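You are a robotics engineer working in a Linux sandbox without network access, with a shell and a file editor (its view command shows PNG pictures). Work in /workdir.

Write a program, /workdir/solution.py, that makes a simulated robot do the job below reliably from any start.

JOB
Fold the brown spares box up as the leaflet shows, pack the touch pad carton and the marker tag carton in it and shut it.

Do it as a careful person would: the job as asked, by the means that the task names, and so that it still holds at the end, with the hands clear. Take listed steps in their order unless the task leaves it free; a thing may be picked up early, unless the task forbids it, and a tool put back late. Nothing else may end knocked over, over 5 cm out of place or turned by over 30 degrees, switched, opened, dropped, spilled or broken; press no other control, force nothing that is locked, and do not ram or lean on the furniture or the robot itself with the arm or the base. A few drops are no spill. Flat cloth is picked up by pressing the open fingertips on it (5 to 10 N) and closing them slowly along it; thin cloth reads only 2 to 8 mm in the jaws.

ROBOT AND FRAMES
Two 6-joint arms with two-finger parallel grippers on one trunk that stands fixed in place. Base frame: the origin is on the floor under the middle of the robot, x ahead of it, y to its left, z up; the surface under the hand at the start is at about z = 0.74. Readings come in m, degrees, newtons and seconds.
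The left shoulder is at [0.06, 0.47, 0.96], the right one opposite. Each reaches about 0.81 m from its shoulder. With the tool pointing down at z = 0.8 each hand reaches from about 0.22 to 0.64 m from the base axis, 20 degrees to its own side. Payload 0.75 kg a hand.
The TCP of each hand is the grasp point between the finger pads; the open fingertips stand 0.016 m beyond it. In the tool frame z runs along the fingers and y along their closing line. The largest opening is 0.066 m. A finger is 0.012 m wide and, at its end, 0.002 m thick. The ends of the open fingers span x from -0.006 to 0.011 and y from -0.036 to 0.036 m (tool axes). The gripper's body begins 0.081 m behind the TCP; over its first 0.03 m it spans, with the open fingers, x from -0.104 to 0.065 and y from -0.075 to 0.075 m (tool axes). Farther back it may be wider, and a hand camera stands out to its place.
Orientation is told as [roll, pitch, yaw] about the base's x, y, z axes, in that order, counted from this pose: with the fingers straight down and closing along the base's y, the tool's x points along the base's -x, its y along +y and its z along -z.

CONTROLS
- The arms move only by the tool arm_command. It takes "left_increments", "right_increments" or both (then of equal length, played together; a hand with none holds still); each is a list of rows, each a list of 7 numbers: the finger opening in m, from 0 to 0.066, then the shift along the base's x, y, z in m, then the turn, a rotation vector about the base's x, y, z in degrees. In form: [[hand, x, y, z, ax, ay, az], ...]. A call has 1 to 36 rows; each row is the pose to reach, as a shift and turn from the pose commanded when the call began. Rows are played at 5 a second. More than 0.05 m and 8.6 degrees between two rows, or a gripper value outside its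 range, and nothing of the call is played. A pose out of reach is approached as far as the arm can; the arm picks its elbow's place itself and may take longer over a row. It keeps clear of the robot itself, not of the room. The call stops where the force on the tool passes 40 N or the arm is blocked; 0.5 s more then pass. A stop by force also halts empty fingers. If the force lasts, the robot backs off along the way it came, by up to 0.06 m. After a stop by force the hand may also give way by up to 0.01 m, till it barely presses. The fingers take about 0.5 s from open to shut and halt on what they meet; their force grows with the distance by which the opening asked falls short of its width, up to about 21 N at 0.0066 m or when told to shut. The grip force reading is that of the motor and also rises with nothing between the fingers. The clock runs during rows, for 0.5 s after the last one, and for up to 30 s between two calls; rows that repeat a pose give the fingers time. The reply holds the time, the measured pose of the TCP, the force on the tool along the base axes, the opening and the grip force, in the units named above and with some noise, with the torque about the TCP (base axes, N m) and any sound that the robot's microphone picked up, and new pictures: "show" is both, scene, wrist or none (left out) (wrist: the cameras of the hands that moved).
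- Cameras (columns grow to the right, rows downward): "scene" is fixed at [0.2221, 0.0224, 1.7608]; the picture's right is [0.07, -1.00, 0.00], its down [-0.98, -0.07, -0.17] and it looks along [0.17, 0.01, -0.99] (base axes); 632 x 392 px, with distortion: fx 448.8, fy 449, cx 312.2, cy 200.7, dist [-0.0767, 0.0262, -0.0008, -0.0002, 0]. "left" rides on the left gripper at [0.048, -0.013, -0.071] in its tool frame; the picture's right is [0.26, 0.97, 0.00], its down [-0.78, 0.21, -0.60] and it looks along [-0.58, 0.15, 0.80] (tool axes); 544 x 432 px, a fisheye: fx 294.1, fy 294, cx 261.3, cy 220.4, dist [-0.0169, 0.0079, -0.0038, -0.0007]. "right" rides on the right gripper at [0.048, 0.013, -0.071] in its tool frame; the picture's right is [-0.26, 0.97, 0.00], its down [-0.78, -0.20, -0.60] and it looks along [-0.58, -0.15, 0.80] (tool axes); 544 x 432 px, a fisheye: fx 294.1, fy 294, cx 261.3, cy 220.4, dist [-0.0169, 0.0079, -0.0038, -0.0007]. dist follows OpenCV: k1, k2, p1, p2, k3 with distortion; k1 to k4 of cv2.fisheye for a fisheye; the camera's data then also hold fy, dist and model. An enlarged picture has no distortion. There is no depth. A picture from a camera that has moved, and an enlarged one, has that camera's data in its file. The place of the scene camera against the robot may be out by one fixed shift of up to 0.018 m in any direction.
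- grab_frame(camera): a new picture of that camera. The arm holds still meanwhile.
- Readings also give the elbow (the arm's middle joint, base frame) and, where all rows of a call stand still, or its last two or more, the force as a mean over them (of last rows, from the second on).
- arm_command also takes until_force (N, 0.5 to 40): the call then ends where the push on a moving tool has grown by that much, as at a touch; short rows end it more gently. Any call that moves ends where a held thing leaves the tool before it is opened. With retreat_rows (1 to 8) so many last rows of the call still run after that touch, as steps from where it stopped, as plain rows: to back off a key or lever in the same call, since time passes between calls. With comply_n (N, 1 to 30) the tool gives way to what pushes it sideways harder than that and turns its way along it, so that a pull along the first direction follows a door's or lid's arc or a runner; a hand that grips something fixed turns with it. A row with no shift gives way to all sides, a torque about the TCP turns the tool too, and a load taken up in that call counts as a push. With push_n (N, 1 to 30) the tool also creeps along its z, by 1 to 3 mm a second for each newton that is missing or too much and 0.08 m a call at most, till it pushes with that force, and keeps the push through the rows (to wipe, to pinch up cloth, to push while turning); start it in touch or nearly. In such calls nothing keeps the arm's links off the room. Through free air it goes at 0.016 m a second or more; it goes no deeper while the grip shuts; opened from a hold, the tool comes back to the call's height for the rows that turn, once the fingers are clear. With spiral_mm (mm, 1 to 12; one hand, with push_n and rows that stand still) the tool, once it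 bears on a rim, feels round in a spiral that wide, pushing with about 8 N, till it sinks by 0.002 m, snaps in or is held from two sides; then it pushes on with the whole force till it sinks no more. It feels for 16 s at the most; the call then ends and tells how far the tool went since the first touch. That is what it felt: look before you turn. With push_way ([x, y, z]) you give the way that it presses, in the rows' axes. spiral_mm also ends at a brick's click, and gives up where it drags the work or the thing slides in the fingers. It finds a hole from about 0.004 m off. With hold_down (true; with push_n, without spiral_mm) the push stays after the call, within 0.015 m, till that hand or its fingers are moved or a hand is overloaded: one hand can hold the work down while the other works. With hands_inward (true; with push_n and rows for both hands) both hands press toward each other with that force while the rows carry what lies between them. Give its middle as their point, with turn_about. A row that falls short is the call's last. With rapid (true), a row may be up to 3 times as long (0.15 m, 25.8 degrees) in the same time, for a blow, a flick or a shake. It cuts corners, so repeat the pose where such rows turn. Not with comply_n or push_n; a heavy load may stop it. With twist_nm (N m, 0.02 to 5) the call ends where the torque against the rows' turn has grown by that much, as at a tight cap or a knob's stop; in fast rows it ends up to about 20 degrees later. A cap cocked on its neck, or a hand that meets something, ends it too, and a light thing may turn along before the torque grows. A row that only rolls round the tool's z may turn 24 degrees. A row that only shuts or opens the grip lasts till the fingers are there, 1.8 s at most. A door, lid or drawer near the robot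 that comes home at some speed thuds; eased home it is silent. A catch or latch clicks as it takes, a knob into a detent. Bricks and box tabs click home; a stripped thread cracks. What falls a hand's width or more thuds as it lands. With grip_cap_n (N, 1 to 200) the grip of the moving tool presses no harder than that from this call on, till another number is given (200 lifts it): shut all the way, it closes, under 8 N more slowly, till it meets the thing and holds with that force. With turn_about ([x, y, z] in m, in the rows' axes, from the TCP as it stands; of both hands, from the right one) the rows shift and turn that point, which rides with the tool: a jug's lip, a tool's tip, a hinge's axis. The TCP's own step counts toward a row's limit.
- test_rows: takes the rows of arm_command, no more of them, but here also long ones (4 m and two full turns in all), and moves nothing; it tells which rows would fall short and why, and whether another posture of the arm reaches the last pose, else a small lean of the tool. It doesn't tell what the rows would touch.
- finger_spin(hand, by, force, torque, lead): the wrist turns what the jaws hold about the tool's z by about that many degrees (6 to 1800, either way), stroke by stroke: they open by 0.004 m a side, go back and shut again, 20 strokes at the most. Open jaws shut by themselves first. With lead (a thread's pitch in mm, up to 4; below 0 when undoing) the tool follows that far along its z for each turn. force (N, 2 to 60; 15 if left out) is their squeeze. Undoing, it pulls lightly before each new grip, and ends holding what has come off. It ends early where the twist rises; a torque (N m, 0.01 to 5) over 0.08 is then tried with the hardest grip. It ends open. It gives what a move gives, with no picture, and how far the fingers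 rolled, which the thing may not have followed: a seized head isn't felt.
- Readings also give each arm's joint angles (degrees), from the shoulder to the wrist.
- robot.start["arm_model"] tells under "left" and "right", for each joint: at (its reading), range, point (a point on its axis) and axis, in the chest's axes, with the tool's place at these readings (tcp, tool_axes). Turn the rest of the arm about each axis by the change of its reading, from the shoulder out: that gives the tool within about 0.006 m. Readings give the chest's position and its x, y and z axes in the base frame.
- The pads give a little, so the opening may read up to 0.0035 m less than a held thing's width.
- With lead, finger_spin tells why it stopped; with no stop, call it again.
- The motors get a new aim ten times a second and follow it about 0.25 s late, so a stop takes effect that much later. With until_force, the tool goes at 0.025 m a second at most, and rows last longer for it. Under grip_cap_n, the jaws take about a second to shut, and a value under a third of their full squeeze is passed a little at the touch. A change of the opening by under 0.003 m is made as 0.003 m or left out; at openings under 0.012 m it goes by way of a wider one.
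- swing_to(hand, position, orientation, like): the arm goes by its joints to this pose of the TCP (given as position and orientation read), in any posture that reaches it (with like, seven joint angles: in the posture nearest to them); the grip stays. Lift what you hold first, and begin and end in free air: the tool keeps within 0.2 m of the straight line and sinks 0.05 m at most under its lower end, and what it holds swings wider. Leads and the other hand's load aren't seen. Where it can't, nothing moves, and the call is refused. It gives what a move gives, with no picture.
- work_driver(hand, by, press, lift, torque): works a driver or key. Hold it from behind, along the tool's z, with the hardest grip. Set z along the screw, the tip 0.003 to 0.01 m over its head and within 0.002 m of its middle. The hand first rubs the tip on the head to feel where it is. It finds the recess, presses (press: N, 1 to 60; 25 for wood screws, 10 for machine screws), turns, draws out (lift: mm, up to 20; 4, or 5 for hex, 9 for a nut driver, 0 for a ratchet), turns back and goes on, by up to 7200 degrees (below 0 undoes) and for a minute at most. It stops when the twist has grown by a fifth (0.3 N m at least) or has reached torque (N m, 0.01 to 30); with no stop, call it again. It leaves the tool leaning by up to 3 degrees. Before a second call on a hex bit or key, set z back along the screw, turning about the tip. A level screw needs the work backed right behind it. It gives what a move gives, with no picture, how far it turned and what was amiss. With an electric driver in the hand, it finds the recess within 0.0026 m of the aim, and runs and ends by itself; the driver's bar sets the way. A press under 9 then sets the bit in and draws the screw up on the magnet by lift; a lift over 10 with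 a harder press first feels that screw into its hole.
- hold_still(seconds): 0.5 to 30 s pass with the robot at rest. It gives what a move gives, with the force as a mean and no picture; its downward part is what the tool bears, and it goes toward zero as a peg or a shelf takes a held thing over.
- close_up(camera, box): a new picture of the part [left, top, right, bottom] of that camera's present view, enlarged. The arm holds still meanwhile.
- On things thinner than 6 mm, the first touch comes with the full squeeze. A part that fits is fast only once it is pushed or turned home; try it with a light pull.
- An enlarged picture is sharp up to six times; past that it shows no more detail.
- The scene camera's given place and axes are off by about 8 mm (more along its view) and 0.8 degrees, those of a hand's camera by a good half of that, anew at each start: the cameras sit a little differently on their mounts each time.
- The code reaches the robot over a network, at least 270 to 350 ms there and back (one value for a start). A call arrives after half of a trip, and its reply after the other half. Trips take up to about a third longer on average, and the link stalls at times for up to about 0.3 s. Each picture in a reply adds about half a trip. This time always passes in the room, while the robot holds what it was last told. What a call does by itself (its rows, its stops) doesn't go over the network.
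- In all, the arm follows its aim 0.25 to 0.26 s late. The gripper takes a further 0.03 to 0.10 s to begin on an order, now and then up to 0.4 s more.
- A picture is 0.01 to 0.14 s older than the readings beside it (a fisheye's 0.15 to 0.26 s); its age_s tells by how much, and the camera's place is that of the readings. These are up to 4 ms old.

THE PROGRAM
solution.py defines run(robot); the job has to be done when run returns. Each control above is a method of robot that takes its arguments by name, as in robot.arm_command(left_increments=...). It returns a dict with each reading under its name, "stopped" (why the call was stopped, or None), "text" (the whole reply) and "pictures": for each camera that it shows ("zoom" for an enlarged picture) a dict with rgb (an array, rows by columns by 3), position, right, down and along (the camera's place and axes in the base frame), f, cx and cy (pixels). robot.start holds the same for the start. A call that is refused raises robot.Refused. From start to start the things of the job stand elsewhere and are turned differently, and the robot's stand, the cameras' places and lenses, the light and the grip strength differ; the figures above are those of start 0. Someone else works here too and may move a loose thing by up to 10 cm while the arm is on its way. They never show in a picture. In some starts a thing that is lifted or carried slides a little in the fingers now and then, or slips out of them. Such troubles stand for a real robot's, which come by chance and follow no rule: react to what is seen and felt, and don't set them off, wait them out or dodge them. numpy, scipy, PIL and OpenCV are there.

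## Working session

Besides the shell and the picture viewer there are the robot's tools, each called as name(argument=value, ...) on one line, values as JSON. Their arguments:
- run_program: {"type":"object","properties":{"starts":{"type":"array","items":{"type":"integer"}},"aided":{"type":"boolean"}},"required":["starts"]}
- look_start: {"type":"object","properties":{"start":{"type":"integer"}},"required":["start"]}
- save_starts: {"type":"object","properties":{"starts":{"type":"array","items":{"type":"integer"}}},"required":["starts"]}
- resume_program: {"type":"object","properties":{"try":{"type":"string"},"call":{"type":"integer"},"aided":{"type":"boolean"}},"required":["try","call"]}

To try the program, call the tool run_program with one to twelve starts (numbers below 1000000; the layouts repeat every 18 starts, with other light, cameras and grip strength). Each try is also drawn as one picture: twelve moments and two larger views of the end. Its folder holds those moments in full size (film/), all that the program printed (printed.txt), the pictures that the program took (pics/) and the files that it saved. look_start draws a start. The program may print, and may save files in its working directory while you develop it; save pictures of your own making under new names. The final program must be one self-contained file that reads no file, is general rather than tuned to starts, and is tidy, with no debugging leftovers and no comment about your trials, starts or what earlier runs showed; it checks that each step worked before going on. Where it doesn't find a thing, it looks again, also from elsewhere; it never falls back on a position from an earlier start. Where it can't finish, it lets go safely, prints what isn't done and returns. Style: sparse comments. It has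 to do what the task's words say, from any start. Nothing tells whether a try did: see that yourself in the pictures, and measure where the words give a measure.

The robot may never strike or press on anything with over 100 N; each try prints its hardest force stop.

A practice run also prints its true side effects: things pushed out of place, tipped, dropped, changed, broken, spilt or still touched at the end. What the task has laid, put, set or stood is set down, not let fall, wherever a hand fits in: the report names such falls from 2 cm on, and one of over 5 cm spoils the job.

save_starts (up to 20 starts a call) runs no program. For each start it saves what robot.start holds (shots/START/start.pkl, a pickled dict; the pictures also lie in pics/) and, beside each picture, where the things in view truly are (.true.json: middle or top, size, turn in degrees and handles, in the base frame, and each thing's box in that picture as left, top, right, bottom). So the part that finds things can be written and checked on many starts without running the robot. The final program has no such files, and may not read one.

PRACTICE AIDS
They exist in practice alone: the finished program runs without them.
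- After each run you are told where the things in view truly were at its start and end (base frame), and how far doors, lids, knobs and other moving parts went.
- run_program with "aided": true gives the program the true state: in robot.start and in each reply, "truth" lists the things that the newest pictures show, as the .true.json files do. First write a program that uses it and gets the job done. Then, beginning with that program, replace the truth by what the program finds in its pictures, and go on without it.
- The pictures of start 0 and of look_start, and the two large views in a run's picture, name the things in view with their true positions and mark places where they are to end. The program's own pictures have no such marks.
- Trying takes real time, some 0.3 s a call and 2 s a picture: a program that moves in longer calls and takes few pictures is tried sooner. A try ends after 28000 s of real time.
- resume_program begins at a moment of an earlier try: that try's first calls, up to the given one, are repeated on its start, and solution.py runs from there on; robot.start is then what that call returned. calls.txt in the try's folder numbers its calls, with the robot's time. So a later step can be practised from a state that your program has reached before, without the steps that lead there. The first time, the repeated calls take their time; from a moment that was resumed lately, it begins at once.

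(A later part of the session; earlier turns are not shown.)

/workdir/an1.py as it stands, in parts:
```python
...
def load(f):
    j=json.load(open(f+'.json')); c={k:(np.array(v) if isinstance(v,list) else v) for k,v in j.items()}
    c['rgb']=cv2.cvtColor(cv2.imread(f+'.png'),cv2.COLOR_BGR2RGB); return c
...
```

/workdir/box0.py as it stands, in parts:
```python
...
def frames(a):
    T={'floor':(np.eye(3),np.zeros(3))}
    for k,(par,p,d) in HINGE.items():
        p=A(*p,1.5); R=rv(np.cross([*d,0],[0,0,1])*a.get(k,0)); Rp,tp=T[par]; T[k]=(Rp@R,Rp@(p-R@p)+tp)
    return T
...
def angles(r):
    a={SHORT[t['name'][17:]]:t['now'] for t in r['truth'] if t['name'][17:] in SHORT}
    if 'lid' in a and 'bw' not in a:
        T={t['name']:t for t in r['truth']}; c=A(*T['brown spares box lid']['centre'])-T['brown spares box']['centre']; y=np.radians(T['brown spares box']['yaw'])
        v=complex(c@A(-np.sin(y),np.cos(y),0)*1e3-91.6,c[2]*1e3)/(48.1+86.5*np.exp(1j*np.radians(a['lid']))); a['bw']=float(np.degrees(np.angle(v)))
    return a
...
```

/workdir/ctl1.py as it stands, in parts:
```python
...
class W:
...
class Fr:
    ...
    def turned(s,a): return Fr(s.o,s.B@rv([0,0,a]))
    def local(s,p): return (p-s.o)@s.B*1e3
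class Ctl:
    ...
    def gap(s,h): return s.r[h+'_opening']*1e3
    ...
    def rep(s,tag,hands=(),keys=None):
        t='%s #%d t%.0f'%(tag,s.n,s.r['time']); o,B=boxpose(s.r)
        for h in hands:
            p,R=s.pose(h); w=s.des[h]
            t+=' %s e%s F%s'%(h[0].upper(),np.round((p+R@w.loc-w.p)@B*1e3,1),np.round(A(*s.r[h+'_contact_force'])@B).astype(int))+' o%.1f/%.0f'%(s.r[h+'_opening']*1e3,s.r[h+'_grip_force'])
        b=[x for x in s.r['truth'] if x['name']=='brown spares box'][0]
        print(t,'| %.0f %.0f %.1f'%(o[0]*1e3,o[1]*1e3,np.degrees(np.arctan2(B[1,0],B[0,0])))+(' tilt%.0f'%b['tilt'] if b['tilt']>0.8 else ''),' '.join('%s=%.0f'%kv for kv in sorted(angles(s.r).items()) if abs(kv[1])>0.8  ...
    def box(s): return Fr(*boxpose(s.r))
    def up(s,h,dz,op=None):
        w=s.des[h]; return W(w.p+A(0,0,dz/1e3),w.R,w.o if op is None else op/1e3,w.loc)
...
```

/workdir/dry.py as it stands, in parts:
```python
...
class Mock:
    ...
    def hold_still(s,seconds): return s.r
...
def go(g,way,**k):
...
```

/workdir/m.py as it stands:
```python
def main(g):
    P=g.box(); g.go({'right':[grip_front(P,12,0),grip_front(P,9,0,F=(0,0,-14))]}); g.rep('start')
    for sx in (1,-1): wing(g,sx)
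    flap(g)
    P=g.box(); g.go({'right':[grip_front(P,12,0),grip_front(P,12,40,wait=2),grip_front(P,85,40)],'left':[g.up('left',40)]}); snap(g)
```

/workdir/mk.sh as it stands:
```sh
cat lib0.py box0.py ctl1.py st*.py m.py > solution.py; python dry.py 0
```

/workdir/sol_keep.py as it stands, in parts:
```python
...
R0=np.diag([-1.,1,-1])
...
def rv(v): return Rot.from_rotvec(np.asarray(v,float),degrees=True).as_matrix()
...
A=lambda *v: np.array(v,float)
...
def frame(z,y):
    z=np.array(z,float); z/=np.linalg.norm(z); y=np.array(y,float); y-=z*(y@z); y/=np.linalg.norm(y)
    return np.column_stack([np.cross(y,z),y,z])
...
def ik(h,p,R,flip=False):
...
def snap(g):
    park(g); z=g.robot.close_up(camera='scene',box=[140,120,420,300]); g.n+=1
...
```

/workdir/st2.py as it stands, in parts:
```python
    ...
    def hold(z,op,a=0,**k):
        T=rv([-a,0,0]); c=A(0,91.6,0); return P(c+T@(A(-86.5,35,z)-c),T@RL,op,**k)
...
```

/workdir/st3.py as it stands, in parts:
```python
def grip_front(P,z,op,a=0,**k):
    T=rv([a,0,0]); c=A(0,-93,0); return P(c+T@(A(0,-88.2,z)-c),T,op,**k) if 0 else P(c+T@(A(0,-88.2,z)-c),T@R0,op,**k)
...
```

resume_program(try="032_start0", call=109, aided=true)

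```text
start 0: the program ran to its end; ended at 452 s after 25 calls; force stops 0; side effects: none; picture: runs/034_start0/film.png
truly, at the start (base frame, m): brown spares box middle [0.353, 0.09, 0.741], turned 7.0 degrees; touch pad carton middle [0.399, -0.21, 0.749], turned 90.0 degrees; brown spares box inside top [0.353, 0.092, 0.743], turned 7.0 degrees; marker tag carton middle [0.566, -0.256, 0.749], turned 21.0 degrees; tennis ball middle [0.31, -0.326, 0.777], turned -84.0 degrees; brown spares box inner wall middle [0.374, -0.079, 0.741], turned to 0.0 degrees (shut 90.0, open 0.0); brown spares box wall top middle [0.371, -0.052, 0.741], turned to -0.0 degrees (shut 90.0, open 0.0); small black dish middle [0.31, -0.326, 0.75], turned -84.0 degrees; brown spares box front wall middle [0.368, -0.025, 0.741], turned to -0.0 degrees (shut 90.0, open 0.0); brown spares box left front ear middle [0.258, -0.04, 0.741], turned to -0.0 degrees (shut 90.0, open 0.0); brown spares box right front ear middle [0.477, -0.013, 0.741], turned to -0.0 degrees (shut 90.0, open 0.0); brown spares box left side middle [0.243, 0.076, 0.741], turned to 0.0 degrees (shut 90.0, open 0.0); brown spares box left back ear middle [0.229, 0.19, 0.741], turned to 0.0 degrees (shut 90.0, open 0.0); brown spares box back wall middle [0.339, 0.205, 0.741], turned to -0.0 degrees (shut 90.0, open 0.0); brown spares box right side middle [0.463, 0.104, 0.741], turned to 0.0 degrees (shut 90.0, open 0.0); brown spares box right back ear middle [0.448, 0.218, 0.741], turned to 0.0 degrees (shut 90.0, open 0.0)
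truly, at the end (base frame, m): brown spares box middle [0.427, 0.035, 0.741], turned 4.0 degrees; touch pad carton middle [0.399, -0.21, 0.749], turned 90.0 degrees; brown spares box inside top [0.427, 0.037, 0.743], turned 4.0 degrees; marker tag carton middle [0.566, -0.256, 0.749], turned 21.0 degrees; brown spares box lid flap middle [0.408, 0.302, 0.898], turned to 43.5 degrees (shut 90.0, open 0.0); tennis ball middle [0.31, -0.326, 0.777], turned -84.0 degrees; brown spares box left lid wing middle [0.331, 0.217, 0.841], turned to 85.7 degrees (shut 90.0, open 0.0); brown spares box lid middle [0.413, 0.232, 0.825], turned to 1.1 degrees (shut 90.0, open 0.0); brown spares box right lid wing middle [0.497, 0.229, 0.841], turned to 84.1 degrees (shut 90.0, open 0.0); small black dish middle [0.31, -0.326, 0.75], turned -84.0 degrees; brown spares box back wall middle [0.419, 0.146, 0.756], turned to 37.4 degrees (shut 90.0, open 0.0); brown spares box left back ear middle [0.361, 0.119, 0.766], turned to 88.9 degrees (shut 90.0, open 0.0); brown spares box right back ear middle [0.48, 0.128, 0.765], turned to 88.2 degrees (shut 90.0, open 0.0); brown spares box wall top middle [0.434, -0.053, 0.79], turned to 81.3 degrees (shut 90.0, open 0.0); brown spares box front wall middle [0.434, -0.057, 0.766], turned to 89.5 degrees (shut 90.0, open 0.0); brown spares box inner wall middle [0.433, -0.05, 0.767], turned to 97.8 degrees (shut 90.0, open 0.0)
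truly, parts that move: brown spares box inner wall turns from 90 (shut) to 0 (open) degrees: 0 at the start, 0 to 99.1 on the way, 97.8 at the end; brown spares box wall top turns from 90 (shut) to 0 (open) degrees: -0 at the start, -0 to 81.6 on the way, 81.3 at the end; brown spares box front wall turns from 90 (shut) to 0 (open) degrees: -0 at the start, -0 to 90 on the way, 89.5 at the end; brown spares box left front ear turns from 90 (shut) to 0 (open) degrees: -0 at the start, -0 to -0 on the way, -0 at the end; brown spares box right front ear turns from 90 (shut) to 0 (open) degrees: -0 at the start, -0 to -0 on the way, -0 at the end; brown spares box left side turns from 90 (shut) to 0 (open) degrees: 0 at the start, 0 to 88.9 on the way, 88.8 at the end; brown spares box left back ear turns from 90 (shut) to 0 (open) degrees: 0 at the start, 0 to 89 on the way, 88.9 at the end; brown spares box back wall turns from 90 (shut) to 0 (open) degrees: -0 at the start, -0 to 41.4 on the way, 37.4 at the end
start #3 t369 | 424 33 4.6 LB=89 Ls=89 RB=88 Rs=90 bw=38 fl=1 fw=90 iw=99 lid=1 wt=81
pinched #4 t376 L e[ 0.1  0.2 -0.7] F[15 -2 -1] o2.0/21 | 424 33 4.6 bw=38 lid=1
roll90 #5 t380 L e[ 0.5 -0.3 -0.1] F[12 -5 -2] o2.2/21 | 424 33 4.7 Rw=88 bw=38 fl=1 lid=1
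roll120 #6 t382 L e[-0.1 -0.6 -0.3] F[10 -4 -2] o2.0/21 | 424 33 4.7 Rw=118 bw=37 fl=1 lid=2
roll135 #7 t384 L e[-0.2 -0.6 -0.5] F[ 9 -5 -4] o2.0/21 | 424 33 4.6 Rw=133 bw=37 fl=1 lid=2
roll143 #8 t385 L e[ 0.2  1.1 -1.7] F[10 -4 -3] o2.2/21 | 424 33 4.6 Rw=139 bw=36 fl=-11 lid=2
roll151 #9 t386 L e[ 1.5  1.4 -1.3] F[11 -4 -4] o2.2/21 | 424 33 4.6 Rw=142 bw=37 fl=-20
wing #11 t397 | 424 34 4.4 Rw=84 bw=39 fl=-9 lid=-1
pinched #12 t405 L e[ 0.5 -1.5  2. ] F[-6  5  4] o2.0/21 | 424 34 4.5 Lw=2 bw=39
roll90 #13 t410 L e[-1.5 -4.5  3.2] F[-8  4  0] o2.2/21 | 425 34 4.5 Lw=88 bw=37 fl=-9 lid=5
roll120 #14 t412 L e[-0.1 -2.8  2.5] F[-9  3  1] o2.0/21 | 425 34 4.0 Lw=120 bw=36 fl=-9 lid=6
roll135 #15 t413 L e[-0.2 -1.9  2.4] F[-9  4  2] o2.0/21 | 426 34 3.9 Lw=134 bw=36 fl=-9 lid=6
roll143 #16 t415 L e[-0.2 -0.4  2.2] F[-10   3   2] o2.0/21 | 426 34 3.9 Lw=141 bw=37 fl=-14 lid=4
roll151 #17 t416 L e[-1.3  1.8  0.4] F[-9  4  1] o2.8/21 | 426 34 3.8 Lw=144 bw=40 fl=-15 lid=-2
wing #19 t426 | 426 34 4.0 Lw=86 Rw=84 bw=40 fl=-9
pinched #20 t435 L e[ 0.9 -1.7  2.6] F[1 2 4] o2.0/21 | 426 34 4.1 bw=40 fl=-4
bent #21 t440 L e[ 1.3 -0.9  2.5] F[-7  9  1] o2.0/21 R e[1.1 1.7 2.6] F[ 0 -1 14] o8.4/21 | 426 34 4.0 bw=37 fl=87 lid=4
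flap #22 t445 | 426 34 4.0 Lw=86 Rw=84 bw=38 fl=44 lid=1
```

```bash
cd /workdir
python - <<'E'
import json,numpy as np
tp=json.load(open('true_pose.json'))
for s in range(18):
    t=json.load(open(f'shots/{s}/pics/000_scene.true.json')); t=t['things'] if isinstance(t,dict) else t
    T={x['name']:x for x in t}; o=''
    for n in ('touch pad carton','marker tag carton','small black dish'):
        if n in T:
            c=T[n]['centre']; d=np.array(c[:2])-[.06,-.47]
            o+=' | %s %.3f %.3f yaw%4.0f r%.2f rel%4.0f %s'%(n[:5],c[0],c[1],T[n]['yaw'],np.hypot(*d),(T[n]['yaw']-np.degrees(np.arctan2(d[1],d[0]))+90)%180-90,np.round(np.array(T[n]['size'])*1e3).astype(int))
    print(s,o)
E
tail -3 runs/034_start0/calls.txt
```

```text
0  | touch 0.399 -0.210 yaw  90 r0.43 rel  53 [ 52 115  19] | marke 0.566 -0.256 yaw  21 r0.55 rel  -2 [ 50 100  18] | small 0.310 -0.326 yaw -84 r0.29 rel  66 [95 95 20]
1  | touch 0.334 -0.319 yaw 132 r0.31 rel -77 [ 52 115  19] | marke 0.524 -0.292 yaw-108 r0.50 rel  51 [ 50 100  18] | small 0.486 -0.426 yaw -54 r0.43 rel -60 [95 95 20]
2  | touch 0.372 -0.286 yaw -77 r0.36 rel  72 [ 52 115  19] | marke 0.530 -0.281 yaw -49 r0.51 rel -71 [ 50 100  18] | small 0.404 -0.461 yaw-119 r0.34 rel  60 [95 95 20]
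3  | touch 0.341 -0.302 yaw -11 r0.33 rel -42 [ 52 115  19] | marke 0.533 -0.267 yaw-124 r0.51 rel  33 [ 50 100  18]
4  | touch 0.294 -0.288 yaw  -1 r0.30 rel -39 [ 52 115  19] | marke 0.435 -0.336 yaw-111 r0.40 rel  49 [ 50 100  18] | small 0.367 -0.452 yaw -96 r0.31 rel  81 [95 95 20]
5  | touch 0.345 -0.232 yaw-115 r0.37 rel  25 [ 52 115  19] | marke 0.570 -0.271 yaw-100 r0.55 rel  59 [ 50 100  18] | small 0.348 -0.360 yaw -57 r0.31 rel -78 [95 95 20]
6  | touch 0.426 -0.280 yaw   4 r0.41 rel -23 [ 52 115  19] | marke 0.544 -0.300 yaw 107 r0.51 rel  88 [ 50 100  18] | small 0.470 -0.424 yaw -85 r0.41 rel  89 [95 95 20]
7  | touch 0.389 -0.313 yaw-165 r0.36 rel -11 [ 52 115  19] | marke 0.630 -0.271 yaw  64 r0.60 rel  45 [ 50 100  18] | small 0.569 -0.391 yaw-105 r0.52 rel  66 [95 95 20]
8  | touch 0.368 -0.255 yaw -76 r0.38 rel  69 [ 52 115  19] | marke 0.571 -0.255 yaw 141 r0.55 rel -62 [ 50 100  18] | small 0.370 -0.425 yaw-100 r0.31 rel  72 [95 95 20]
9  | touch 0.392 -0.257 yaw-103 r0.39 rel  44 [ 52 115  19] | marke 0.531 -0.261 yaw 109 r0.52 rel  85 [ 50 100  18]
10  | touch 0.338 -0.239 yaw  84 r0.36 rel  44 [ 52 115  19] | marke 0.617 -0.281 yaw-177 r0.59 rel -16 [ 50 100  18] | small 0.333 -0.346 yaw -83 r0.30 rel  73 [95 95 20]
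11  | touch 0.407 -0.317 yaw 138 r0.38 rel -66 [ 52 115  19] | marke 0.516 -0.280 yaw  10 r0.49 rel -13 [ 50 100  18] | small 0.555 -0.433 yaw -86 r0.50 rel  90 [95 95 20]
12  | touch 0.342 -0.258 yaw 114 r0.35 rel  77 [ 52 115  19] | marke 0.575 -0.221 yaw  92 r0.57 rel  66 [ 50 100  18] | small 0.499 -0.360 yaw -78 r0.45 rel  88 [95 95 20]
13  | touch 0.387 -0.303 yaw -89 r0.37 rel  64 [ 52 115  19] | marke 0.598 -0.253 yaw  56 r0.58 rel  34 [ 50 100  18] | small 0.471 -0.422 yaw-122 r0.41 rel  51 [95 95 20]
14  | touch 0.555 -0.218 yaw  45 r0.56 rel  18 [ 52 115  19] | marke 0.589 -0.059 yaw -31 r0.67 rel -69 [ 50 100  18]
15  | touch 0.356 -0.273 yaw  -3 r0.36 rel -37 [ 52 115  19] | marke 0.608 -0.260 yaw-107 r0.59 rel  52 [ 50 100  18] | small 0.439 -0.425 yaw -92 r0.38 rel  81 [95 95 20]
16  | touch 0.285 -0.315 yaw   4 r0.27 rel -31 [ 52 115  19] | marke 0.551 -0.244 yaw 136 r0.54 rel -69 [ 50 100  18] | small 0.509 -0.370 yaw -90 r0.46 rel  77 [95 95 20]
17  | touch 0.492 -0.244 yaw -71 r0.49 rel  81 [ 52 115  19] | marke 0.233 -0.246 yaw  28 r0.28 rel -24 [ 50 100  18] | small 0.292 -0.426 yaw -55 r0.24 rel -66 [95 95 20]
132 448.3 s arm_command
133 451.3 s arm_command
134 451.7 s close_up
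```

```bash
cd /workdir && cat > st4.py <<'E'
def ease(h,p,R):
    q=ik(h,p-R[:,2]*0.016,R)
    return -99 if q is None else min(64-q[1],q[4]-18,118-q[4],(165-abs(q[5]))/2,(165-abs(q[3]))/2,150-q[2])
def pack(g,name,x):
    t=[t for t in g.r['truth'] if t['name']==name][0]; P=g.box(); C=Fr(A(*t['centre'][:2],0.74),rv([0,0,t['yaw']])); opts=[]
    for turn in (0,180):
        for flip in (1,-1):
            for pitch in (20,26,32):
                R=rv([pitch,0,0])@frame([0,0,-1],[flip,0,0]); D=C.turned(turn)
                opts.append((min(min(ease('right',f((xx,0,z),R,0).p,f.B@R) for f,xx in ((D,0),(P,x)) for z in (5,90)),8)-pitch/10,turn,flip,pitch,R,D))
    e,turn,flip,pitch,R,D=max(opts,key=lambda o:o[0]); print(name,e,turn,flip,pitch)
    g.go({'right':[D((0,0,90),R,66,joint=True),D((0,0,40),R,66),D((0,0,6),R,66,step=8),D((0,0,6),R,0,wait=5)]},cap=14); g.rep('grasp',['right'],[])
    w=g.gap('right')
    g.go({'right':[D((0,0,85),R,0,step=12),P((x,0,85),R,0,joint=True),P((x,0,30),R,0,step=10),P((x,0,8.5),R,0,step=4,wait=1)]}); g.rep('lowered',['right'],[])
    g.go({'right':[P((x,0,8.5),R,w+6,wait=3),P((x,0,40),R,w+6,step=8),P((x,0,100),R,w+6)]}); g.rep('placed',['right'],[])
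    print([(np.round(P.local(A(*t['centre']))),t['yaw']) for t in g.r['truth'] if 'carton' in t['name']])
def shut(g):
    P=g.box(); a0=angles(g.r); hold=lambda *a,**k:grip_front(P,*a,**k); K=['bw','lid','fl','Lw','Rw']
    def push(bw,lid,s,lean,op=0,**k):
        R,t=frames(dict(bw=bw,lid=lid))['lid']; return P(R@A(0,139.7+s,-0.5)+t,rv([-lean,0,0])@R0,op,-1,**k)
    g.go({'right':[hold(85,44,joint=True),hold(60,44)],'left':[P((0,400,150),rv([-62,0,0])@R0,0,joint=True),P((0,370,125),rv([-62,0,0])@R0,0)]},cap=200)
    g.go({'right':[hold(12,44,step=10),hold(12,0,wait=4),hold(9,0,F=(0,0,-14))],'left':[push(30,0,160,62,step=12)]})
    g.go({'left':[push(b,0,np.interp(b,[40,50,65,80,90],[160,150,120,75,45]),62,step=12) for b in (40,45,50,57,65,72,80,85,90)]}); g.rep('upright',['left'],K)
    for ls in ((10,20,30,38),(46,),(54,),(62,)):
        g.go({'left':[push(90,l,42,np.interp(l,[0,60],[62,45]),step=4,F=A(0,-np.cos(np.radians(l)),-np.sin(np.radians(l)))*min(2+l/5,5)) for l in ls]}); g.rep('lid%d'%ls[-1],['left'],K)
def tuck(g):
    P=g.box(); K=['bw','lid','fl','Lw','Rw']; hold=lambda *a,**k:grip_front(P,*a,**k)
    def stop(fy=0,**k):
        R,t=frames(dict(bw=90,lid=62))['lid']; p=R@A(0,139.7+42,-0.5)+t
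        return P(p,rv([-45,0,0])@R0,(94.5-p[1])/np.cos(np.radians(45)),-1,F=(0,-1-fy,-5),jump=False,**k)
    g.go({'left':[stop(wait=4)],'right':[hold(12,0),hold(12,30,wait=2),hold(58,30,step=10),P((0,-130,65),rv([15,0,0])@R0,30)]}); g.rep('backed',['left'],K)
    lean=55; RF=rv([lean,0,0])@R0; u=A(0,np.cos(np.radians(lean)),np.sin(np.radians(lean)))
    def fork(phi,f,out=0,extra=0,force=0,r=24,**k):
        F=frames(dict(bw=90,lid=90-phi,fl=f)); p=F['fl'][0]@A(0,312.8+r,0)+F['fl'][1]; n=-F['lid'][0][:,2]
        op=((F['lid'][0]@A(0,300,0)+F['lid'][1]-p)@n)/(u@n)
        return P(p,RF,op+extra,-1,depth=-out,F=(0,force,-1),jump=False,**k)
    a=angles(g.r); phi=180-a['bw']-a['lid']; f0=a['fl']
    g.go({'right':[fork(phi,f0,40,14),fork(phi,f0,12,14,step=10),fork(phi,f0,0,8,step=4)]}); g.rep('fork',['right'],K)
    for ps in (((phi,f0+12),(25,75)),((23,90),(20,103)),((14,103),),((8,103),)):
        g.go({'right':[fork(p,f,0,1,force=min((f-f0)/5,9),step=4) for p,f in ps],'left':[stop(min((f-f0)/5,9)) for p,f in ps]}); g.rep('tuck%d,%d'%ps[-1],['left','right'],K)
    g.go({'right':[fork(8,96,0,1,step=3),fork(8,96,30,1,step=6)],'left':[stop(0)]}); g.rep('left in',[],K)
    top=lambda z,**k:P((0,-60,z),rv([25,0,0])@R0,0,**k)
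    g.go({'right':[fork(14,96,40,1),top(110),top(80),top(52,step=5,F=(0,0,-8)),top(51,F=(0,0,-15),wait=3)]}); g.rep('pressed',['right'],K)
    g.go({'right':[top(56),top(110)],'left':[g.up('left',0),P((0,130,110),rv([-45,0,0])@R0,50)]}); g.rep('shut')
E
cat > m.py <<'E'
def main(g):
    pack(g,'touch pad carton',-35); pack(g,'marker tag carton',35); shut(g); tuck(g); snap(g); g.r=g.robot.hold_still(seconds=10); g.rep('end')
E
FROM=034 sh mk.sh
```

```text
Traceback (most recent call last):
  File "/workdir/dry.py", line 49, in <module>
    with contextlib.redirect_stdout(io.StringIO()): ns['run'](m)
                                                    ~~~~~~~~~^^^
  File "solution.py", line 227, in run
    main(g)
    ~~~~^^^
  File "solution.py", line 427, in main
    pack(g,'touch pad carton',-35); pack(g,'marker tag carton',35); shut(g); tuck(g); snap(g); g.r=g.robot.hold_still(seconds=10); g.rep('end')
                                                                             ~~~~^^^
  File "solution.py", line 419, in tuck
    g.go({'right':[fork(phi,f0,40,14),fork(phi,f0,12,14,step=10),fork(phi,f0,0,8,step=4)]}); g.rep('fork',['right'],K)
    ~~~~^^^^^^^^^^^^^^^^^^^^^^^^^^^^^^^^^^^^^^^^^^^^^^^^^^^^^^^^^^^^^^^^^^^^^^^^^^^^^^^^^^^
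  File "/workdir/dry.py", line 38, in go
    seq,_=g.plan(way); cur=dict(g.des); go0(g,way,**k); bad={}; N=len(next(iter(seq.values())))
                                        ~~~^^^^^^^^^^^
  File "solution.py", line 183, in go
    assert q is not None and q[1]<69.5,('reach',h,w.p,q)
           ^^^^^^^^^^^^^^^^^^^^^^^^^^^
AssertionError: ('reach', 'right', array([0.4143, 0.2144, 0.8979]), None)
```

```bash
cd /workdir && sed -i "s/a=angles(g.r); phi=180-a\['bw'\]-a\['lid'\]; f0=a\['fl'\]/a=angles(g.r); phi=min(180-a.get('bw',90)-a['lid'],36); f0=a['fl']/" st4.py; FROM=034 sh mk.sh
```

```text
dry ok 25 calls
```

resume_program(try="034_start0", call=133, aided=true)

```text
start 0: the program ran to its end; ended at 556 s after 27 calls; force stops 0; side effects: none; picture: runs/035_start0/film.png
truly, at the start (base frame, m): brown spares box middle [0.353, 0.09, 0.741], turned 7.0 degrees; touch pad carton middle [0.399, -0.21, 0.749], turned 90.0 degrees; brown spares box inside top [0.353, 0.092, 0.743], turned 7.0 degrees; marker tag carton middle [0.566, -0.256, 0.749], turned 21.0 degrees; tennis ball middle [0.31, -0.326, 0.777], turned -84.0 degrees; brown spares box inner wall middle [0.374, -0.079, 0.741], turned to 0.0 degrees (shut 90.0, open 0.0); brown spares box wall top middle [0.371, -0.052, 0.741], turned to -0.0 degrees (shut 90.0, open 0.0); small black dish middle [0.31, -0.326, 0.75], turned -84.0 degrees; brown spares box front wall middle [0.368, -0.025, 0.741], turned to -0.0 degrees (shut 90.0, open 0.0); brown spares box left front ear middle [0.258, -0.04, 0.741], turned to -0.0 degrees (shut 90.0, open 0.0); brown spares box right front ear middle [0.477, -0.013, 0.741], turned to -0.0 degrees (shut 90.0, open 0.0); brown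 spares box left side middle [0.243, 0.076, 0.741], turned to 0.0 degrees (shut 90.0, open 0.0); brown spares box left back ear middle [0.229, 0.19, 0.741], turned to 0.0 degrees (shut 90.0, open 0.0); brown spares box back wall middle [0.339, 0.205, 0.741], turned to -0.0 degrees (shut 90.0, open 0.0); brown spares box right side middle [0.463, 0.104, 0.741], turned to 0.0 degrees (shut 90.0, open 0.0); brown spares box right back ear middle [0.448, 0.218, 0.741], turned to 0.0 degrees (shut 90.0, open 0.0)
truly, at the end (base frame, m): brown spares box middle [0.435, -0.062, 0.741], turned 3.0 degrees; touch pad carton middle [0.401, -0.061, 0.752], turned 3.0 degrees; brown spares box inside top [0.435, -0.061, 0.743], turned 3.0 degrees; marker tag carton middle [0.65, -0.222, 0.749], turned 21.0 degrees; tennis ball middle [0.31, -0.326, 0.777], turned -84.0 degrees; brown spares box lid flap middle [0.422, 0.149, 0.946], turned to 20.3 degrees (shut 90.0, open 0.0); small black dish middle [0.31, -0.326, 0.75], turned -84.0 degrees; brown spares box lid middle [0.425, 0.105, 0.851], turned to 17.0 degrees (shut 90.0, open 0.0); brown spares box wall top middle [0.44, -0.151, 0.79], turned to 81.5 degrees (shut 90.0, open 0.0); brown spares box left lid wing middle [0.342, 0.085, 0.863], turned to 85.6 degrees (shut 90.0, open 0.0); brown spares box front wall middle [0.44, -0.154, 0.766], turned to 89.5 degrees (shut 90.0, open 0.0); brown spares box inner wall middle [0.44, -0.147, 0.767], turned to 97.5 degrees (shut 90.0, open 0.0); brown spares box right lid wing middle [0.509, 0.095, 0.863], turned to 84.0 degrees (shut 90.0, open 0.0); brown spares box left side middle [0.348, -0.068, 0.766], turned to 88.8 degrees (shut 90.0, open 0.0)
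truly, parts that move: brown spares box inner wall turns from 90 (shut) to 0 (open) degrees: 0 at the start, 0 to 99.1 on the way, 97.5 at the end; brown spares box wall top turns from 90 (shut) to 0 (open) degrees: -0 at the start, -0 to 82.1 on the way, 81.5 at the end; brown spares box front wall turns from 90 (shut) to 0 (open) degrees: -0 at the start, -0 to 90 on the way, 89.5 at the end; brown spares box left front ear turns from 90 (shut) to 0 (open) degrees: -0 at the start, -0 to -0 on the way, -0 at the end; brown spares box right front ear turns from 90 (shut) to 0 (open) degrees: -0 at the start, -0 to -0 on the way, -0 at the end; brown spares box left side turns from 90 (shut) to 0 (open) degrees: 0 at the start, 0 to 88.9 on the way, 88.8 at the end; brown spares box left back ear turns from 90 (shut) to 0 (open) degrees: 0 at the start, 0 to 96.7 on the way, 88.8 at the end; brown spares box back wall turns from 90 (shut) to 0 (open) degrees: -0 at the start, -0 to 90.8 on the way, 44.3 at the end
touch pad carton 6.0 0 1 20
grasp #3 t460 R e[-0.4  1.8 -0.3] F[0 1 6] o50.8/12 | 427 35 4.1 
lowered #4 t468 R e[-1.3  0.7  0. ] F[-1 -1  5] o50.8/12 | 427 35 4.1 
placed #5 t471 R e[-0.  -0.3 -1.3] F[ 0  0 -7] o56.8/0 | 424 34 3.2 
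[(array([-36.,   1.,  11.]), 3.0), (array([ 117., -300.,    8.]), 21.0)]
marker tag carton -0.03449404983714732 0 1 32
grasp #6 t478 R e[ 2.3 -2.  -0.7] F[-15  -2   4] o0.0/6 | 424 33 3.2 
lowered #7 t485 R e[-0.3  1.9  2. ] F[-4 -4  3] o0.0/5 | 424 34 3.2 
placed #8 t488 R e[ 1.3  0.  -1.4] F[ 1  1 -6] o6.0/0 | 424 34 3.2 
[(array([-33.,   1.,  11.]), 3.0), (array([ 212., -268.,    8.]), 21.0)]
upright #11 t504 L e[ 1.   2.8 -0.9] F[-6  5  4] o0.0/16 | 424 33 3.2 Lw=86 Rw=84 bw=86 fl=43 lid=5
lid38 #12 t506 L e[ 1.1  2.8 -0.6] F[-4  8  4] o0.0/16 | 424 33 3.2 Lw=86 Rw=84 bw=91 fl=43 lid=34
lid46 #13 t508 L e[3.3 4.8 2.4] F[-9 14 12] o0.0/16 | 426 32 3.0 Lw=86 Rw=84 bw=91 fl=43 lid=35
['the right wrist leant on something, up to 5 N']
lid54 #14 t509 L e[6.9 6.5 6.4] F[-11  17  16] o0.0/16 | 429 30 2.6 Lw=86 Rw=84 bw=91 fl=43 lid=35
['the right wrist leant on something, up to 6 N']
lid62 #15 t510 L e[10.1  7.3 11.4] F[-12  18  20] o0.0/16 | 432 27 2.3 Lw=86 Rw=84 bw=91 fl=42 lid=35
['the right wrist leant on something, up to 8 N']
backed #16 t517 L e[ 0.4  0.  -1.1] F[1 1 3] o55.2/0 | 439 -44 1.8 Lw=86 Rw=84 bw=58 fl=20 lid=18
fork #17 t521 R e[ 0.4 -0.5  0.2] F[-7 -5  3] o15.6/0 | 439 -44 1.7 Lw=86 Rw=84 bw=58 fl=20 lid=18
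tuck25,75 #18 t525 L e[-15.  -11.   -3.8] F[ 5 -3 -4] o55.2/0 R e[-12.4  13.3   2. ] F[3 0 4] o24.4/0 | 434 -59 3.8 Lw=86 Rw=84 bw=55 fl=20 lid=18
tuck20,103 #19 t527 L e[-14.4 -12.5  -1.1] F[-2  1 -4] o55.2/0 R e[-13.8  15.3   1.8] F[-8 -6  3] o27.6/0 | 435 -62 3.6 Lw=86 Rw=84 bw=55 fl=20 lid=18
tuck14,103 #20 t529 L e[-14.7 -12.1  -1.4] F[ 4 -2 -4] o55.2/0 R e[-14.6  16.2   1.7] F[1 0 4] o27.6/0 | 435 -62 3.5 Lw=86 Rw=84 bw=54 fl=20 lid=18
tuck8,103 #21 t531 L e[-14.7 -12.   -1.2] F[ 3 -3 -4] o55.2/0 R e[-14.2  16.2   2.7] F[-6 -4  4] o30.4/0 | 435 -62 3.5 Lw=86 Rw=84 bw=54 fl=20 lid=18
left in #22 t534 | 435 -62 3.4 Lw=86 Rw=84 bw=51 fl=20 lid=18
pressed #23 t539 R e[ -4.7  -3.7 -11.8] F[2 1 4] o0.0/14 | 435 -62 3.4 Lw=86 Rw=84 bw=51 fl=20 lid=18
shut #24 t541 | 435 -62 3.4 LB=89 Ls=89 Lw=86 RB=88 Rs=90 Rw=84 bw=44 fl=20 fw=90 iw=98 lid=17 wt=82
end #26 t556 | 435 -62 3.4 Ls=89 Lw=86 Rw=84 bw=45 fl=20 fw=90 iw=98 lid=17 wt=82
```

```bash
cd /workdir && python - <<'E'
s=open('st4.py').read()
s=s.replace("""    g.go({'right':[hold(85,44,joint=True),hold(60,44)],'left':[P((0,400""","""    g.go({'right':[hook(P,-30,50,joint=True),hook(P,-12,10)],'left':[P((0,400""")
s=s.replace("""[hold(12,44,step=10),hold(12,0,wait=4),hold(9,0,F=(0,0,-14))],'left':[push(30,0,160,62,step=12)]""","""[hook(P,0,5,step=5),hook(P,0,0,F=(0,0,-12),step=3)],'left':[push(30,0,160,62,step=12)]""")
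s=s.replace("def shut(g):","def hook(P,dy,dz,**k): return P((0,-86.5+dy,52+dz),rv([55,0,0])@R0,12,1,**k)\ndef shut(g):")
s=s.replace("""g.go({'left':[stop(wait=4)],'right':[hold(12,0),hold(12,30,wait=2),hold(58,30,step=10),P((0,-130,65),rv([15,0,0])@R0,30)]})""","""g.go({'left':[stop(wait=4)]}); g.go({'right':[hook(P,0,3,step=3),hook(P,-45,10,step=10)]})""")
s=s.replace("pitch in (20,26,32)","pitch in (20,26,32,38)")
open('st4.py','w').write(s)
E
cat > m.py <<'E'
def main(g):
    pack(g,'marker tag carton',35); shut(g); tuck(g); snap(g); g.r=g.robot.hold_still(seconds=10); g.rep('end')
E
sed -n 134,146p runs/035_start0/calls.txt | tr '\n' ';'; FROM=035:5 sh mk.sh
```

```text
134 452.5 s swing_to;135 453.6 s swing_to;136 459.7 s arm_command;137 467.9 s arm_command;138 470.9 s arm_command;139 478.5 s arm_command;140 485.0 s arm_command;141 488.0 s arm_command;142 493.3 s arm_command;143 497.9 s arm_command;144 503.5 s arm_command;145 506.2 s arm_command;146 507.5 s arm_command;Traceback (most recent call last):
  File "/workdir/dry.py", line 49, in <module>
    with contextlib.redirect_stdout(io.StringIO()): ns['run'](m)
                                                    ~~~~~~~~~^^^
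  File "solution.py", line 227, in run
    main(g)
    ~~~~^^^
  File "solution.py", line 428, in main
    pack(g,'marker tag carton',35); shut(g); tuck(g); snap(g); g.r=g.robot.hold_still(seconds=10); g.rep('end')
    ~~~~^^^^^^^^^^^^^^^^^^^^^^^^^^
  File "solution.py", line 393, in pack
    g.go({'right':[D((0,0,90),R,66,joint=True),D((0,0,40),R,66),D((0,0,6),R,66,step=8),D((0,0,6),R,0,wait=5)]},cap=14); g.rep('grasp',['right'],[])
    ~~~~^^^^^^^^^^^^^^^^^^^^^^^^^^^^^^^^^^^^^^^^^^^^^^^^^^^^^^^^^^^^^^^^^^^^^^^^^^^^^^^^^^^^^^^^^^^^^^^^^^^^^^^^^^^^^^
  File "/workdir/dry.py", line 38, in go
    seq,_=g.plan(way); cur=dict(g.des); go0(g,way,**k); bad={}; N=len(next(iter(seq.values())))
          ~~~~~~^^^^^
  File "solution.py", line 166, in plan
    d[h]=(ik(h,cur[h].tcp(),cur[h].R),ik(h,t.tcp(),t.R)); assert d[h][1] is not None,('reach',h,t.p)
                                                                 ^^^^^^^^^^^^^^^^^^^
AssertionError: ('reach', 'right', array([ 0.65 , -0.222,  0.83 ]))
```

```bash
cd /workdir && python - <<'E'
s=open('st4.py').read()
s=s.replace("def pack(g,name,x):","""def fetch(g,name):
    t=[t for t in g.r['truth'] if t['name']==name][0]; p=A(*t['centre'][:2],0.758); d=p-A(0.06,-0.47,0.758); r=np.linalg.norm(d); d/=r
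    R=frame(d*np.tan(np.radians(32))-A(0,0,1),np.cross([0,0,1],d)); q=p-d*(r-0.53)
    g.go({'right':[W(p+A(0,0,.05),R,0,joint=True),W(p+A(0,0,.012),R,0),W(p,R,0,F=(0,0,-5),step=4),W(q,R,0,F=A(0,0,-5)-2*d,step=8),W(q+A(0,0,.06),R,0)]},cap=200)
    print('fetched',[(t['centre'],t['yaw']) for t in g.r['truth'] if t['name']==name])
def pack(g,name,x):""")
open('st4.py','w').write(s)
E
cat > m.py <<'E'
def main(g):
    fetch(g,'marker tag carton')
    if 'DRY' not in globals(): pack(g,'marker tag carton',35)
    shut(g); tuck(g); snap(g); g.r=g.robot.hold_still(seconds=10); g.rep('end')
E
FROM=035:5 sh mk.sh
```

```text
dry ok 22 calls  WARN fetch 388 right [22. 39. 95.  1. 14.  1.]
```

resume_program(try="035_start0", call=141, aided=true)

```text
start 0: the program ran to its end; ended at 582 s after 27 calls; force stops 0; side effects: none; picture: runs/036_start0/film.png
truly, at the start (base frame, m): brown spares box middle [0.353, 0.09, 0.741], turned 7.0 degrees; touch pad carton middle [0.399, -0.21, 0.749], turned 90.0 degrees; brown spares box inside top [0.353, 0.092, 0.743], turned 7.0 degrees; marker tag carton middle [0.566, -0.256, 0.749], turned 21.0 degrees; tennis ball middle [0.31, -0.326, 0.777], turned -84.0 degrees; brown spares box inner wall middle [0.374, -0.079, 0.741], turned to 0.0 degrees (shut 90.0, open 0.0); brown spares box wall top middle [0.371, -0.052, 0.741], turned to -0.0 degrees (shut 90.0, open 0.0); small black dish middle [0.31, -0.326, 0.75], turned -84.0 degrees; brown spares box front wall middle [0.368, -0.025, 0.741], turned to -0.0 degrees (shut 90.0, open 0.0); brown spares box left front ear middle [0.258, -0.04, 0.741], turned to -0.0 degrees (shut 90.0, open 0.0); brown spares box right front ear middle [0.477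, -0.013, 0.741], turned to -0.0 degrees (shut 90.0, open 0.0); brown spares box left side middle [0.243, 0.076, 0.741], turned to 0.0 degrees (shut 90.0, open 0.0); brown spares box left back ear middle [0.229, 0.19, 0.741], turned to 0.0 degrees (shut 90.0, open 0.0); brown spares box back wall middle [0.339, 0.205, 0.741], turned to -0.0 degrees (shut 90.0, open 0.0); brown spares box right side middle [0.463, 0.104, 0.741], turned to 0.0 degrees (shut 90.0, open 0.0); brown spares box right back ear middle [0.448, 0.218, 0.741], turned to 0.0 degrees (shut 90.0, open 0.0)
truly, at the end (base frame, m): brown spares box middle [0.426, 0.073, 0.741], turned 5.0 degrees; touch pad carton middle [0.389, 0.07, 0.752], turned 4.0 degrees; brown spares box inside top [0.426, 0.075, 0.743], turned 5.0 degrees; marker tag carton middle [0.46, 0.074, 0.752], turned 5.0 degrees; tennis ball middle [0.31, -0.326, 0.777], turned -84.0 degrees; small black dish middle [0.31, -0.326, 0.75], turned -84.0 degrees; brown spares box back wall middle [0.417, 0.167, 0.766], turned to 84.9 degrees (shut 90.0, open 0.0); brown spares box left back ear middle [0.358, 0.156, 0.766], turned to 89.2 degrees (shut 90.0, open 0.0); brown spares box right back ear middle [0.477, 0.167, 0.766], turned to 89.2 degrees (shut 90.0, open 0.0); brown spares box lid middle [0.425, 0.089, 0.822], turned to 72.8 degrees (shut 90.0, open 0.0); brown spares box left lid wing middle [0.343, 0.071, 0.806], turned to 87.3 degrees (shut 90.0, open 0.0); brown spares box right lid wing middle [0.508, 0.087, 0.806], turned to 87.3 degrees (shut 90.0, open 0.0); brown spares box left side middle [0.34, 0.065, 0.766], turned to 89.2 degrees (shut 90.0, open 0.0); brown spares box lid flap middle [0.434, -0.008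, 0.863], turned to -2.9 degrees (shut 90.0, open 0.0); brown spares box right side middle [0.512, 0.081, 0.766], turned to 89.2 degrees (shut 90.0, open 0.0)
truly, parts that move: brown spares box inner wall turns from 90 (shut) to 0 (open) degrees: 0 at the start, 0 to 97.8 on the way, 97.6 at the end; brown spares box wall top turns from 90 (shut) to 0 (open) degrees: -0 at the start, -0 to 81.5 on the way, 81.5 at the end; brown spares box front wall turns from 90 (shut) to 0 (open) degrees: -0 at the start, -0 to 90.6 on the way, 89.5 at the end; brown spares box left front ear turns from 90 (shut) to 0 (open) degrees: -0 at the start, -0 to 90.8 on the way, 89.6 at the end; brown spares box right front ear turns from 90 (shut) to 0 (open) degrees: -0 at the start, -0 to 90.1 on the way, 89.6 at the end; brown spares box left side turns from 90 (shut) to 0 (open) degrees: 0 at the start, 0 to 89.2 on the way, 89.2 at the end; brown spares box left back ear turns from 90 (shut) to 0 (open) degrees: 0 at the start, 0 to 90.1 on the way, 89.2 at the end; brown spares box back wall turns from 90 (shut) to 0 (open) degrees: -0 at the start, -0 to 90.6 on the way, 84.9 at the end
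fetched [([0.549, -0.263, 0.749], 22.0)]
marker tag carton 0.6302875849771796 0 1 38
grasp #5 t509 R e[ 1.6 -0.4 -1. ] F[-11  -1   4] o48.8/12 | 424 33 3.2 
lowered #6 t515 R e[-2.1  0.5 -0.2] F[-11 -10   5] o48.8/12 | 424 33 3.1 
placed #7 t518 R e[ 0.5 -0.2 -0.4] F[ 1  1 -6] o54.8/0 | 427 33 4.2 
[(array([-35.,   2.,  11.]), 2.0), (array([37.,  1., 11.]), 4.0)]
upright #10 t533 L e[ 1.3  2.5 -0.6] F[-6  5  4] o0.0/16 | 427 33 4.1 Lw=86 Rw=84 bw=87 lid=5
lid38 #11 t536 L e[ 0.4  1.5 -0.3] F[-6  8  5] o0.0/16 | 428 33 4.1 Lw=86 Rw=84 bw=91 lid=36
lid46 #12 t537 L e[0.3 1.9 0.2] F[-6  8  6] o0.0/17 | 428 33 4.1 Lw=86 Rw=85 bw=90 lid=43
lid54 #13 t538 L e[ 0.3  1.4 -0.2] F[-4  7  6] o0.0/16 | 427 33 4.1 Lw=86 Rw=87 bw=90 fl=43 lid=52
lid62 #14 t540 L e[ 0.4  0.7 -1.2] F[-3  6  5] o0.0/16 | 428 33 4.2 Lw=87 Rw=87 bw=91 fl=43 lid=63
backed #16 t544 L e[ -1.6 -16.6  21.2] F[ 1 -5 18] o51.6/0 | 427 42 4.6 Lw=88 Rw=88 bw=87 fl=18 lid=91
fork #17 t547 R e[-1.4 -1.9 -0.5] F[-8 -4  5] o16.4/0 | 427 43 4.9 Lw=88 Rw=88 bw=87 fl=18 lid=91
tuck25,75 #18 t552 L e[ -1.2 -16.1  21.2] F[ 2  0 20] o51.6/0 R e[-14.4  16.3   1.1] F[ 1 -1 -7] o25.6/0 | 427 43 4.8 Lw=88 Rw=88 bw=87 fl=19 lid=90
tuck20,103 #19 t554 L e[ -1.2 -16.2  21.3] F[ 1  0 20] o51.8/0 R e[-14.4  16.4   2.3] F[-8 -6  4] o25.6/0 | 427 43 4.9 Lw=88 Rw=88 bw=87 fl=19 lid=90
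tuck14,103 #20 t556 L e[ -1.3 -16.3  21.3] F[ 1  2 20] o51.8/0 R e[-15.   16.7   2.4] F[3 1 4] o28.4/0 | 427 43 4.9 Lw=88 Rw=88 bw=87 fl=19 lid=90
tuck8,103 #21 t558 L e[ -1.3 -16.4  21. ] F[ 2  0 19] o52.2/0 R e[-13.1  18.3   6.4] F[-10  -7   8] o27.8/0 | 427 43 4.9 Lw=88 Rw=88 bw=87 fl=11 lid=91
left in #22 t560 | 427 43 5.0 Lw=88 Rw=88 bw=87 fl=11 lid=91
pressed #23 t565 R e[ 0.7 -0.8 -1.3] F[ 3  2 12] o0.0/15 | 427 44 5.0 Lw=88 Rw=88 bw=87 fl=-35 lid=93
shut #24 t567 | 426 73 5.3 LB=89 LF=90 Lw=87 RB=89 RF=90 Rw=87 bw=86 fl=-3 fw=90 iw=98 lid=79 wt=82
end #26 t582 | 426 73 5.4 LB=89 Ls=89 Lw=87 RB=89 Rs=89 Rw=87 bw=85 fl=-3 lid=73
```

```bash
cd /workdir && python - <<'E'
s=open('st4.py').read()
s=s.replace("def push(bw,lid,s,lean,op=0,**k):","def push(bw,lid,s,lean,op=56,**k):")
s=s.replace("P((0,400,150),rv([-62,0,0])@R0,0,joint=True),P((0,370,125),rv([-62,0,0])@R0,0)","P((0,400,150),rv([-62,0,0])@R0,56,-1,joint=True),P((0,370,125),rv([-62,0,0])@R0,56,-1)")
s=s.replace("(94.5-p[1])/np.cos(np.radians(45)),-1","56,-1").replace("g.go({'left':[stop(wait=4)]}); g.go({'right':[hook","g.go({'left':[stop()]}); g.go({'right':[hook")
open('st4.py','w').write(s)
E
cat > m.py <<'E'
def main(g):
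    shut(g); tuck(g); snap(g); g.r=g.robot.hold_still(seconds=10); g.rep('end')
E
sed -n 142,152p runs/036_start0/calls.txt | tr '\n' ';'; FROM=036:4 sh mk.sh
```

```text
142 489.1 s swing_to;143 490.2 s swing_to;144 495.3 s arm_command;145 500.3 s arm_command;146 508.9 s arm_command;147 515.4 s arm_command;148 518.4 s arm_command;149 524.1 s arm_command;150 527.2 s arm_command;151 532.9 s arm_command;152 535.5 s arm_command;Traceback (most recent call last):
  File "/workdir/dry.py", line 49, in <module>
    with contextlib.redirect_stdout(io.StringIO()): ns['run'](m)
                                                    ~~~~~~~~~^^^
  File "solution.py", line 227, in run
    main(g)
    ~~~~^^^
  File "solution.py", line 433, in main
    shut(g); tuck(g); snap(g); g.r=g.robot.hold_still(seconds=10); g.rep('end')
             ~~~~^^^
  File "solution.py", line 424, in tuck
    a=angles(g.r); phi=min(180-a.get('bw',90)-a['lid'],36); f0=a['fl']
                                              ~^^^^^^^
KeyError: 'lid'
```

```bash
cd /workdir && sed -i "s/a=angles(g.r); phi=min(180-a.get('bw',90)-a\['lid'\],36); f0=a\['fl'\]/a=angles(g.r); phi=min(180-a.get('bw',90)-a.get('lid',62),36); f0=a.get('fl',44)/" st4.py; FROM=036:4 sh mk.sh
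```

```text
dry ok 20 calls
```

resume_program(try="036_start0", call=148, aided=true)

```text
start 0: the program ran to its end; ended at 581 s after 22 calls; force stops 0; side effects: none; picture: runs/037_start0/film.png
truly, at the start (base frame, m): brown spares box middle [0.353, 0.09, 0.741], turned 7.0 degrees; touch pad carton middle [0.399, -0.21, 0.749], turned 90.0 degrees; brown spares box inside top [0.353, 0.092, 0.743], turned 7.0 degrees; marker tag carton middle [0.566, -0.256, 0.749], turned 21.0 degrees; tennis ball middle [0.31, -0.326, 0.777], turned -84.0 degrees; brown spares box inner wall middle [0.374, -0.079, 0.741], turned to 0.0 degrees (shut 90.0, open 0.0); brown spares box wall top middle [0.371, -0.052, 0.741], turned to -0.0 degrees (shut 90.0, open 0.0); small black dish middle [0.31, -0.326, 0.75], turned -84.0 degrees; brown spares box front wall middle [0.368, -0.025, 0.741], turned to -0.0 degrees (shut 90.0, open 0.0); brown spares box left front ear middle [0.258, -0.04, 0.741], turned to -0.0 degrees (shut 90.0, open 0.0); brown spares box right front ear middle [0.477, -0.013, 0.741], turned to -0.0 degrees (shut 90.0, open 0.0); brown spares box left side middle [0.243, 0.076, 0.741], turned to 0.0 degrees (shut 90.0, open 0.0); brown spares box left back ear middle [0.229, 0.19, 0.741], turned to 0.0 degrees (shut 90.0, open 0.0); brown spares box back wall middle [0.339, 0.205, 0.741], turned to -0.0 degrees (shut 90.0, open 0.0); brown spares box right side middle [0.463, 0.104, 0.741], turned to 0.0 degrees (shut 90.0, open 0.0); brown spares box right back ear middle [0.448, 0.218, 0.741], turned to 0.0 degrees (shut 90.0, open 0.0)
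truly, at the end (base frame, m): brown spares box middle [0.427, 0.028, 0.741], turned 4.0 degrees; touch pad carton middle [0.389, 0.029, 0.752], turned 2.0 degrees; brown spares box inside top [0.427, 0.03, 0.743], turned 4.0 degrees; marker tag carton middle [0.46, 0.031, 0.752], turned 4.0 degrees; tennis ball middle [0.31, -0.326, 0.777], turned -84.0 degrees; small black dish middle [0.31, -0.326, 0.75], turned -84.0 degrees; brown spares box back wall middle [0.42, 0.12, 0.766], turned to 88.6 degrees (shut 90.0, open 0.0); brown spares box left back ear middle [0.361, 0.111, 0.766], turned to 91.2 degrees (shut 90.0, open 0.0); brown spares box right back ear middle [0.48, 0.12, 0.766], turned to 91.1 degrees (shut 90.0, open 0.0); brown spares box wall top middle [0.433, -0.06, 0.79], turned to 81.4 degrees (shut 90.0, open 0.0); brown spares box left front ear middle [0.376, -0.064, 0.766], turned to 89.6 degrees (shut 90.0, open 0.0); brown spares box front wall middle [0.434, -0.063, 0.766], turned to 89.5 degrees (shut 90.0, open 0.0); brown spares box inner wall middle [0.433, -0.056, 0.767], turned to 97.6 degrees (shut 90.0, open 0.0)
truly, parts that move: brown spares box inner wall turns from 90 (shut) to 0 (open) degrees: 0 at the start, 0 to 97.8 on the way, 97.6 at the end; brown spares box wall top turns from 90 (shut) to 0 (open) degrees: -0 at the start, -0 to 81.4 on the way, 81.4 at the end; brown spares box front wall turns from 90 (shut) to 0 (open) degrees: -0 at the start, -0 to 90.6 on the way, 89.5 at the end; brown spares box left front ear turns from 90 (shut) to 0 (open) degrees: -0 at the start, -0 to 90.8 on the way, 89.6 at the end; brown spares box right front ear turns from 90 (shut) to 0 (open) degrees: -0 at the start, -0 to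 -0 on the way, -0 at the end; brown spares box left side turns from 90 (shut) to 0 (open) degrees: 0 at the start, 0 to 88.8 on the way, 88.8 at the end; brown spares box left back ear turns from 90 (shut) to 0 (open) degrees: 0 at the start, 0 to 91.2 on the way, 91.2 at the end; brown spares box back wall turns from 90 (shut) to 0 (open) degrees: -0 at the start, -0 to 90.6 on the way, 88.6 at the end
upright #5 t535 L e[ 1.   2.7 -0.1] F[-5  5  5] o56.2/0 | 428 33 4.2 Lw=86 Rw=84 bw=87 lid=5
lid38 #6 t538 L e[ 0.3  1.  -1.7] F[ 1  3 -4] o56.2/0 | 428 33 4.3 Lw=86 Rw=84 bw=91 lid=38
lid46 #7 t539 L e[ 0.2  2.5 -0.6] F[ 1  3 -2] o56.4/0 | 428 33 4.2 Lw=86 Rw=85 bw=90 fl=43 lid=44
lid54 #8 t541 L e[ 0.3  1.9 -1.2] F[-5  7  5] o56.2/0 | 428 33 4.2 Lw=86 Rw=87 bw=90 fl=43 lid=53
lid62 #9 t542 L e[ 0.2  1.6 -1.6] F[-7  8  6] o56.4/0 | 428 33 4.2 Lw=87 Rw=87 bw=90 fl=43 lid=62
backed #11 t545 L e[-0.6  0.8 -1.8] F[-1  2  0] o56.4/0 | 428 33 4.3 Lw=87 Rw=87 bw=90 fl=43 lid=63
fork #12 t549 R e[-0.1 -2.1 -0.8] F[-7 -5  3] o24.4/0 | 428 33 4.3 Lw=87 Rw=87 bw=90 fl=46 lid=62
tuck25,75 #13 t551 L e[-2.3 -2.7 -1.5] F[ 5  2 -2] o56.8/1 R e[-0.9  2.2  1.3] F[-9 -9  4] o24.6/0 | 428 33 4.2 Lw=87 Rw=87 bw=89 fl=72 lid=66
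tuck20,103 #14 t553 L e[-2.9 -1.5 -1.9] F[ 8  1 -2] o56.8/2 R e[1.5 0.  3.2] F[ -9 -14   7] o28.4/1 | 428 33 4.0 Lw=87 Rw=87 bw=86 fl=87 lid=78
tuck14,103 #15 t555 L e[-3.4 -1.1 -2. ] F[-2  6 -3] o57.2/2 R e[-1.9  3.7  3.4] F[ 3 -4  5] o28.4/2 | 427 33 4.2 Lw=87 Rw=87 bw=86 fl=101 lid=78
tuck8,103 #16 t557 L e[-3.5 -2.1 -1.2] F[-2  6 -3] o57.4/2 R e[-3.5  4.4  3. ] F[-8 -9  5] o28.8/2 | 426 33 3.8 Lw=87 Rw=87 bw=86 fl=107 lid=84
left in #17 t559 | 427 28 4.2 Lw=87 Rw=88 bw=87 fl=91 lid=85
pressed #18 t564 R e[-1.2 -2.6 -6.4] F[5 3 7] o0.0/17 | 427 28 4.2 Lw=88 Rw=88 bw=89 fl=86 lid=94
shut #19 t566 | 427 28 4.2 LB=91 LF=90 Lw=88 RB=91 Rs=90 Rw=88 bw=89 fl=86 fw=90 iw=98 lid=94 wt=81
end #21 t581 | 427 28 4.2 LB=91 LF=90 RB=91 bw=89 fw=90 iw=98 wt=81
```

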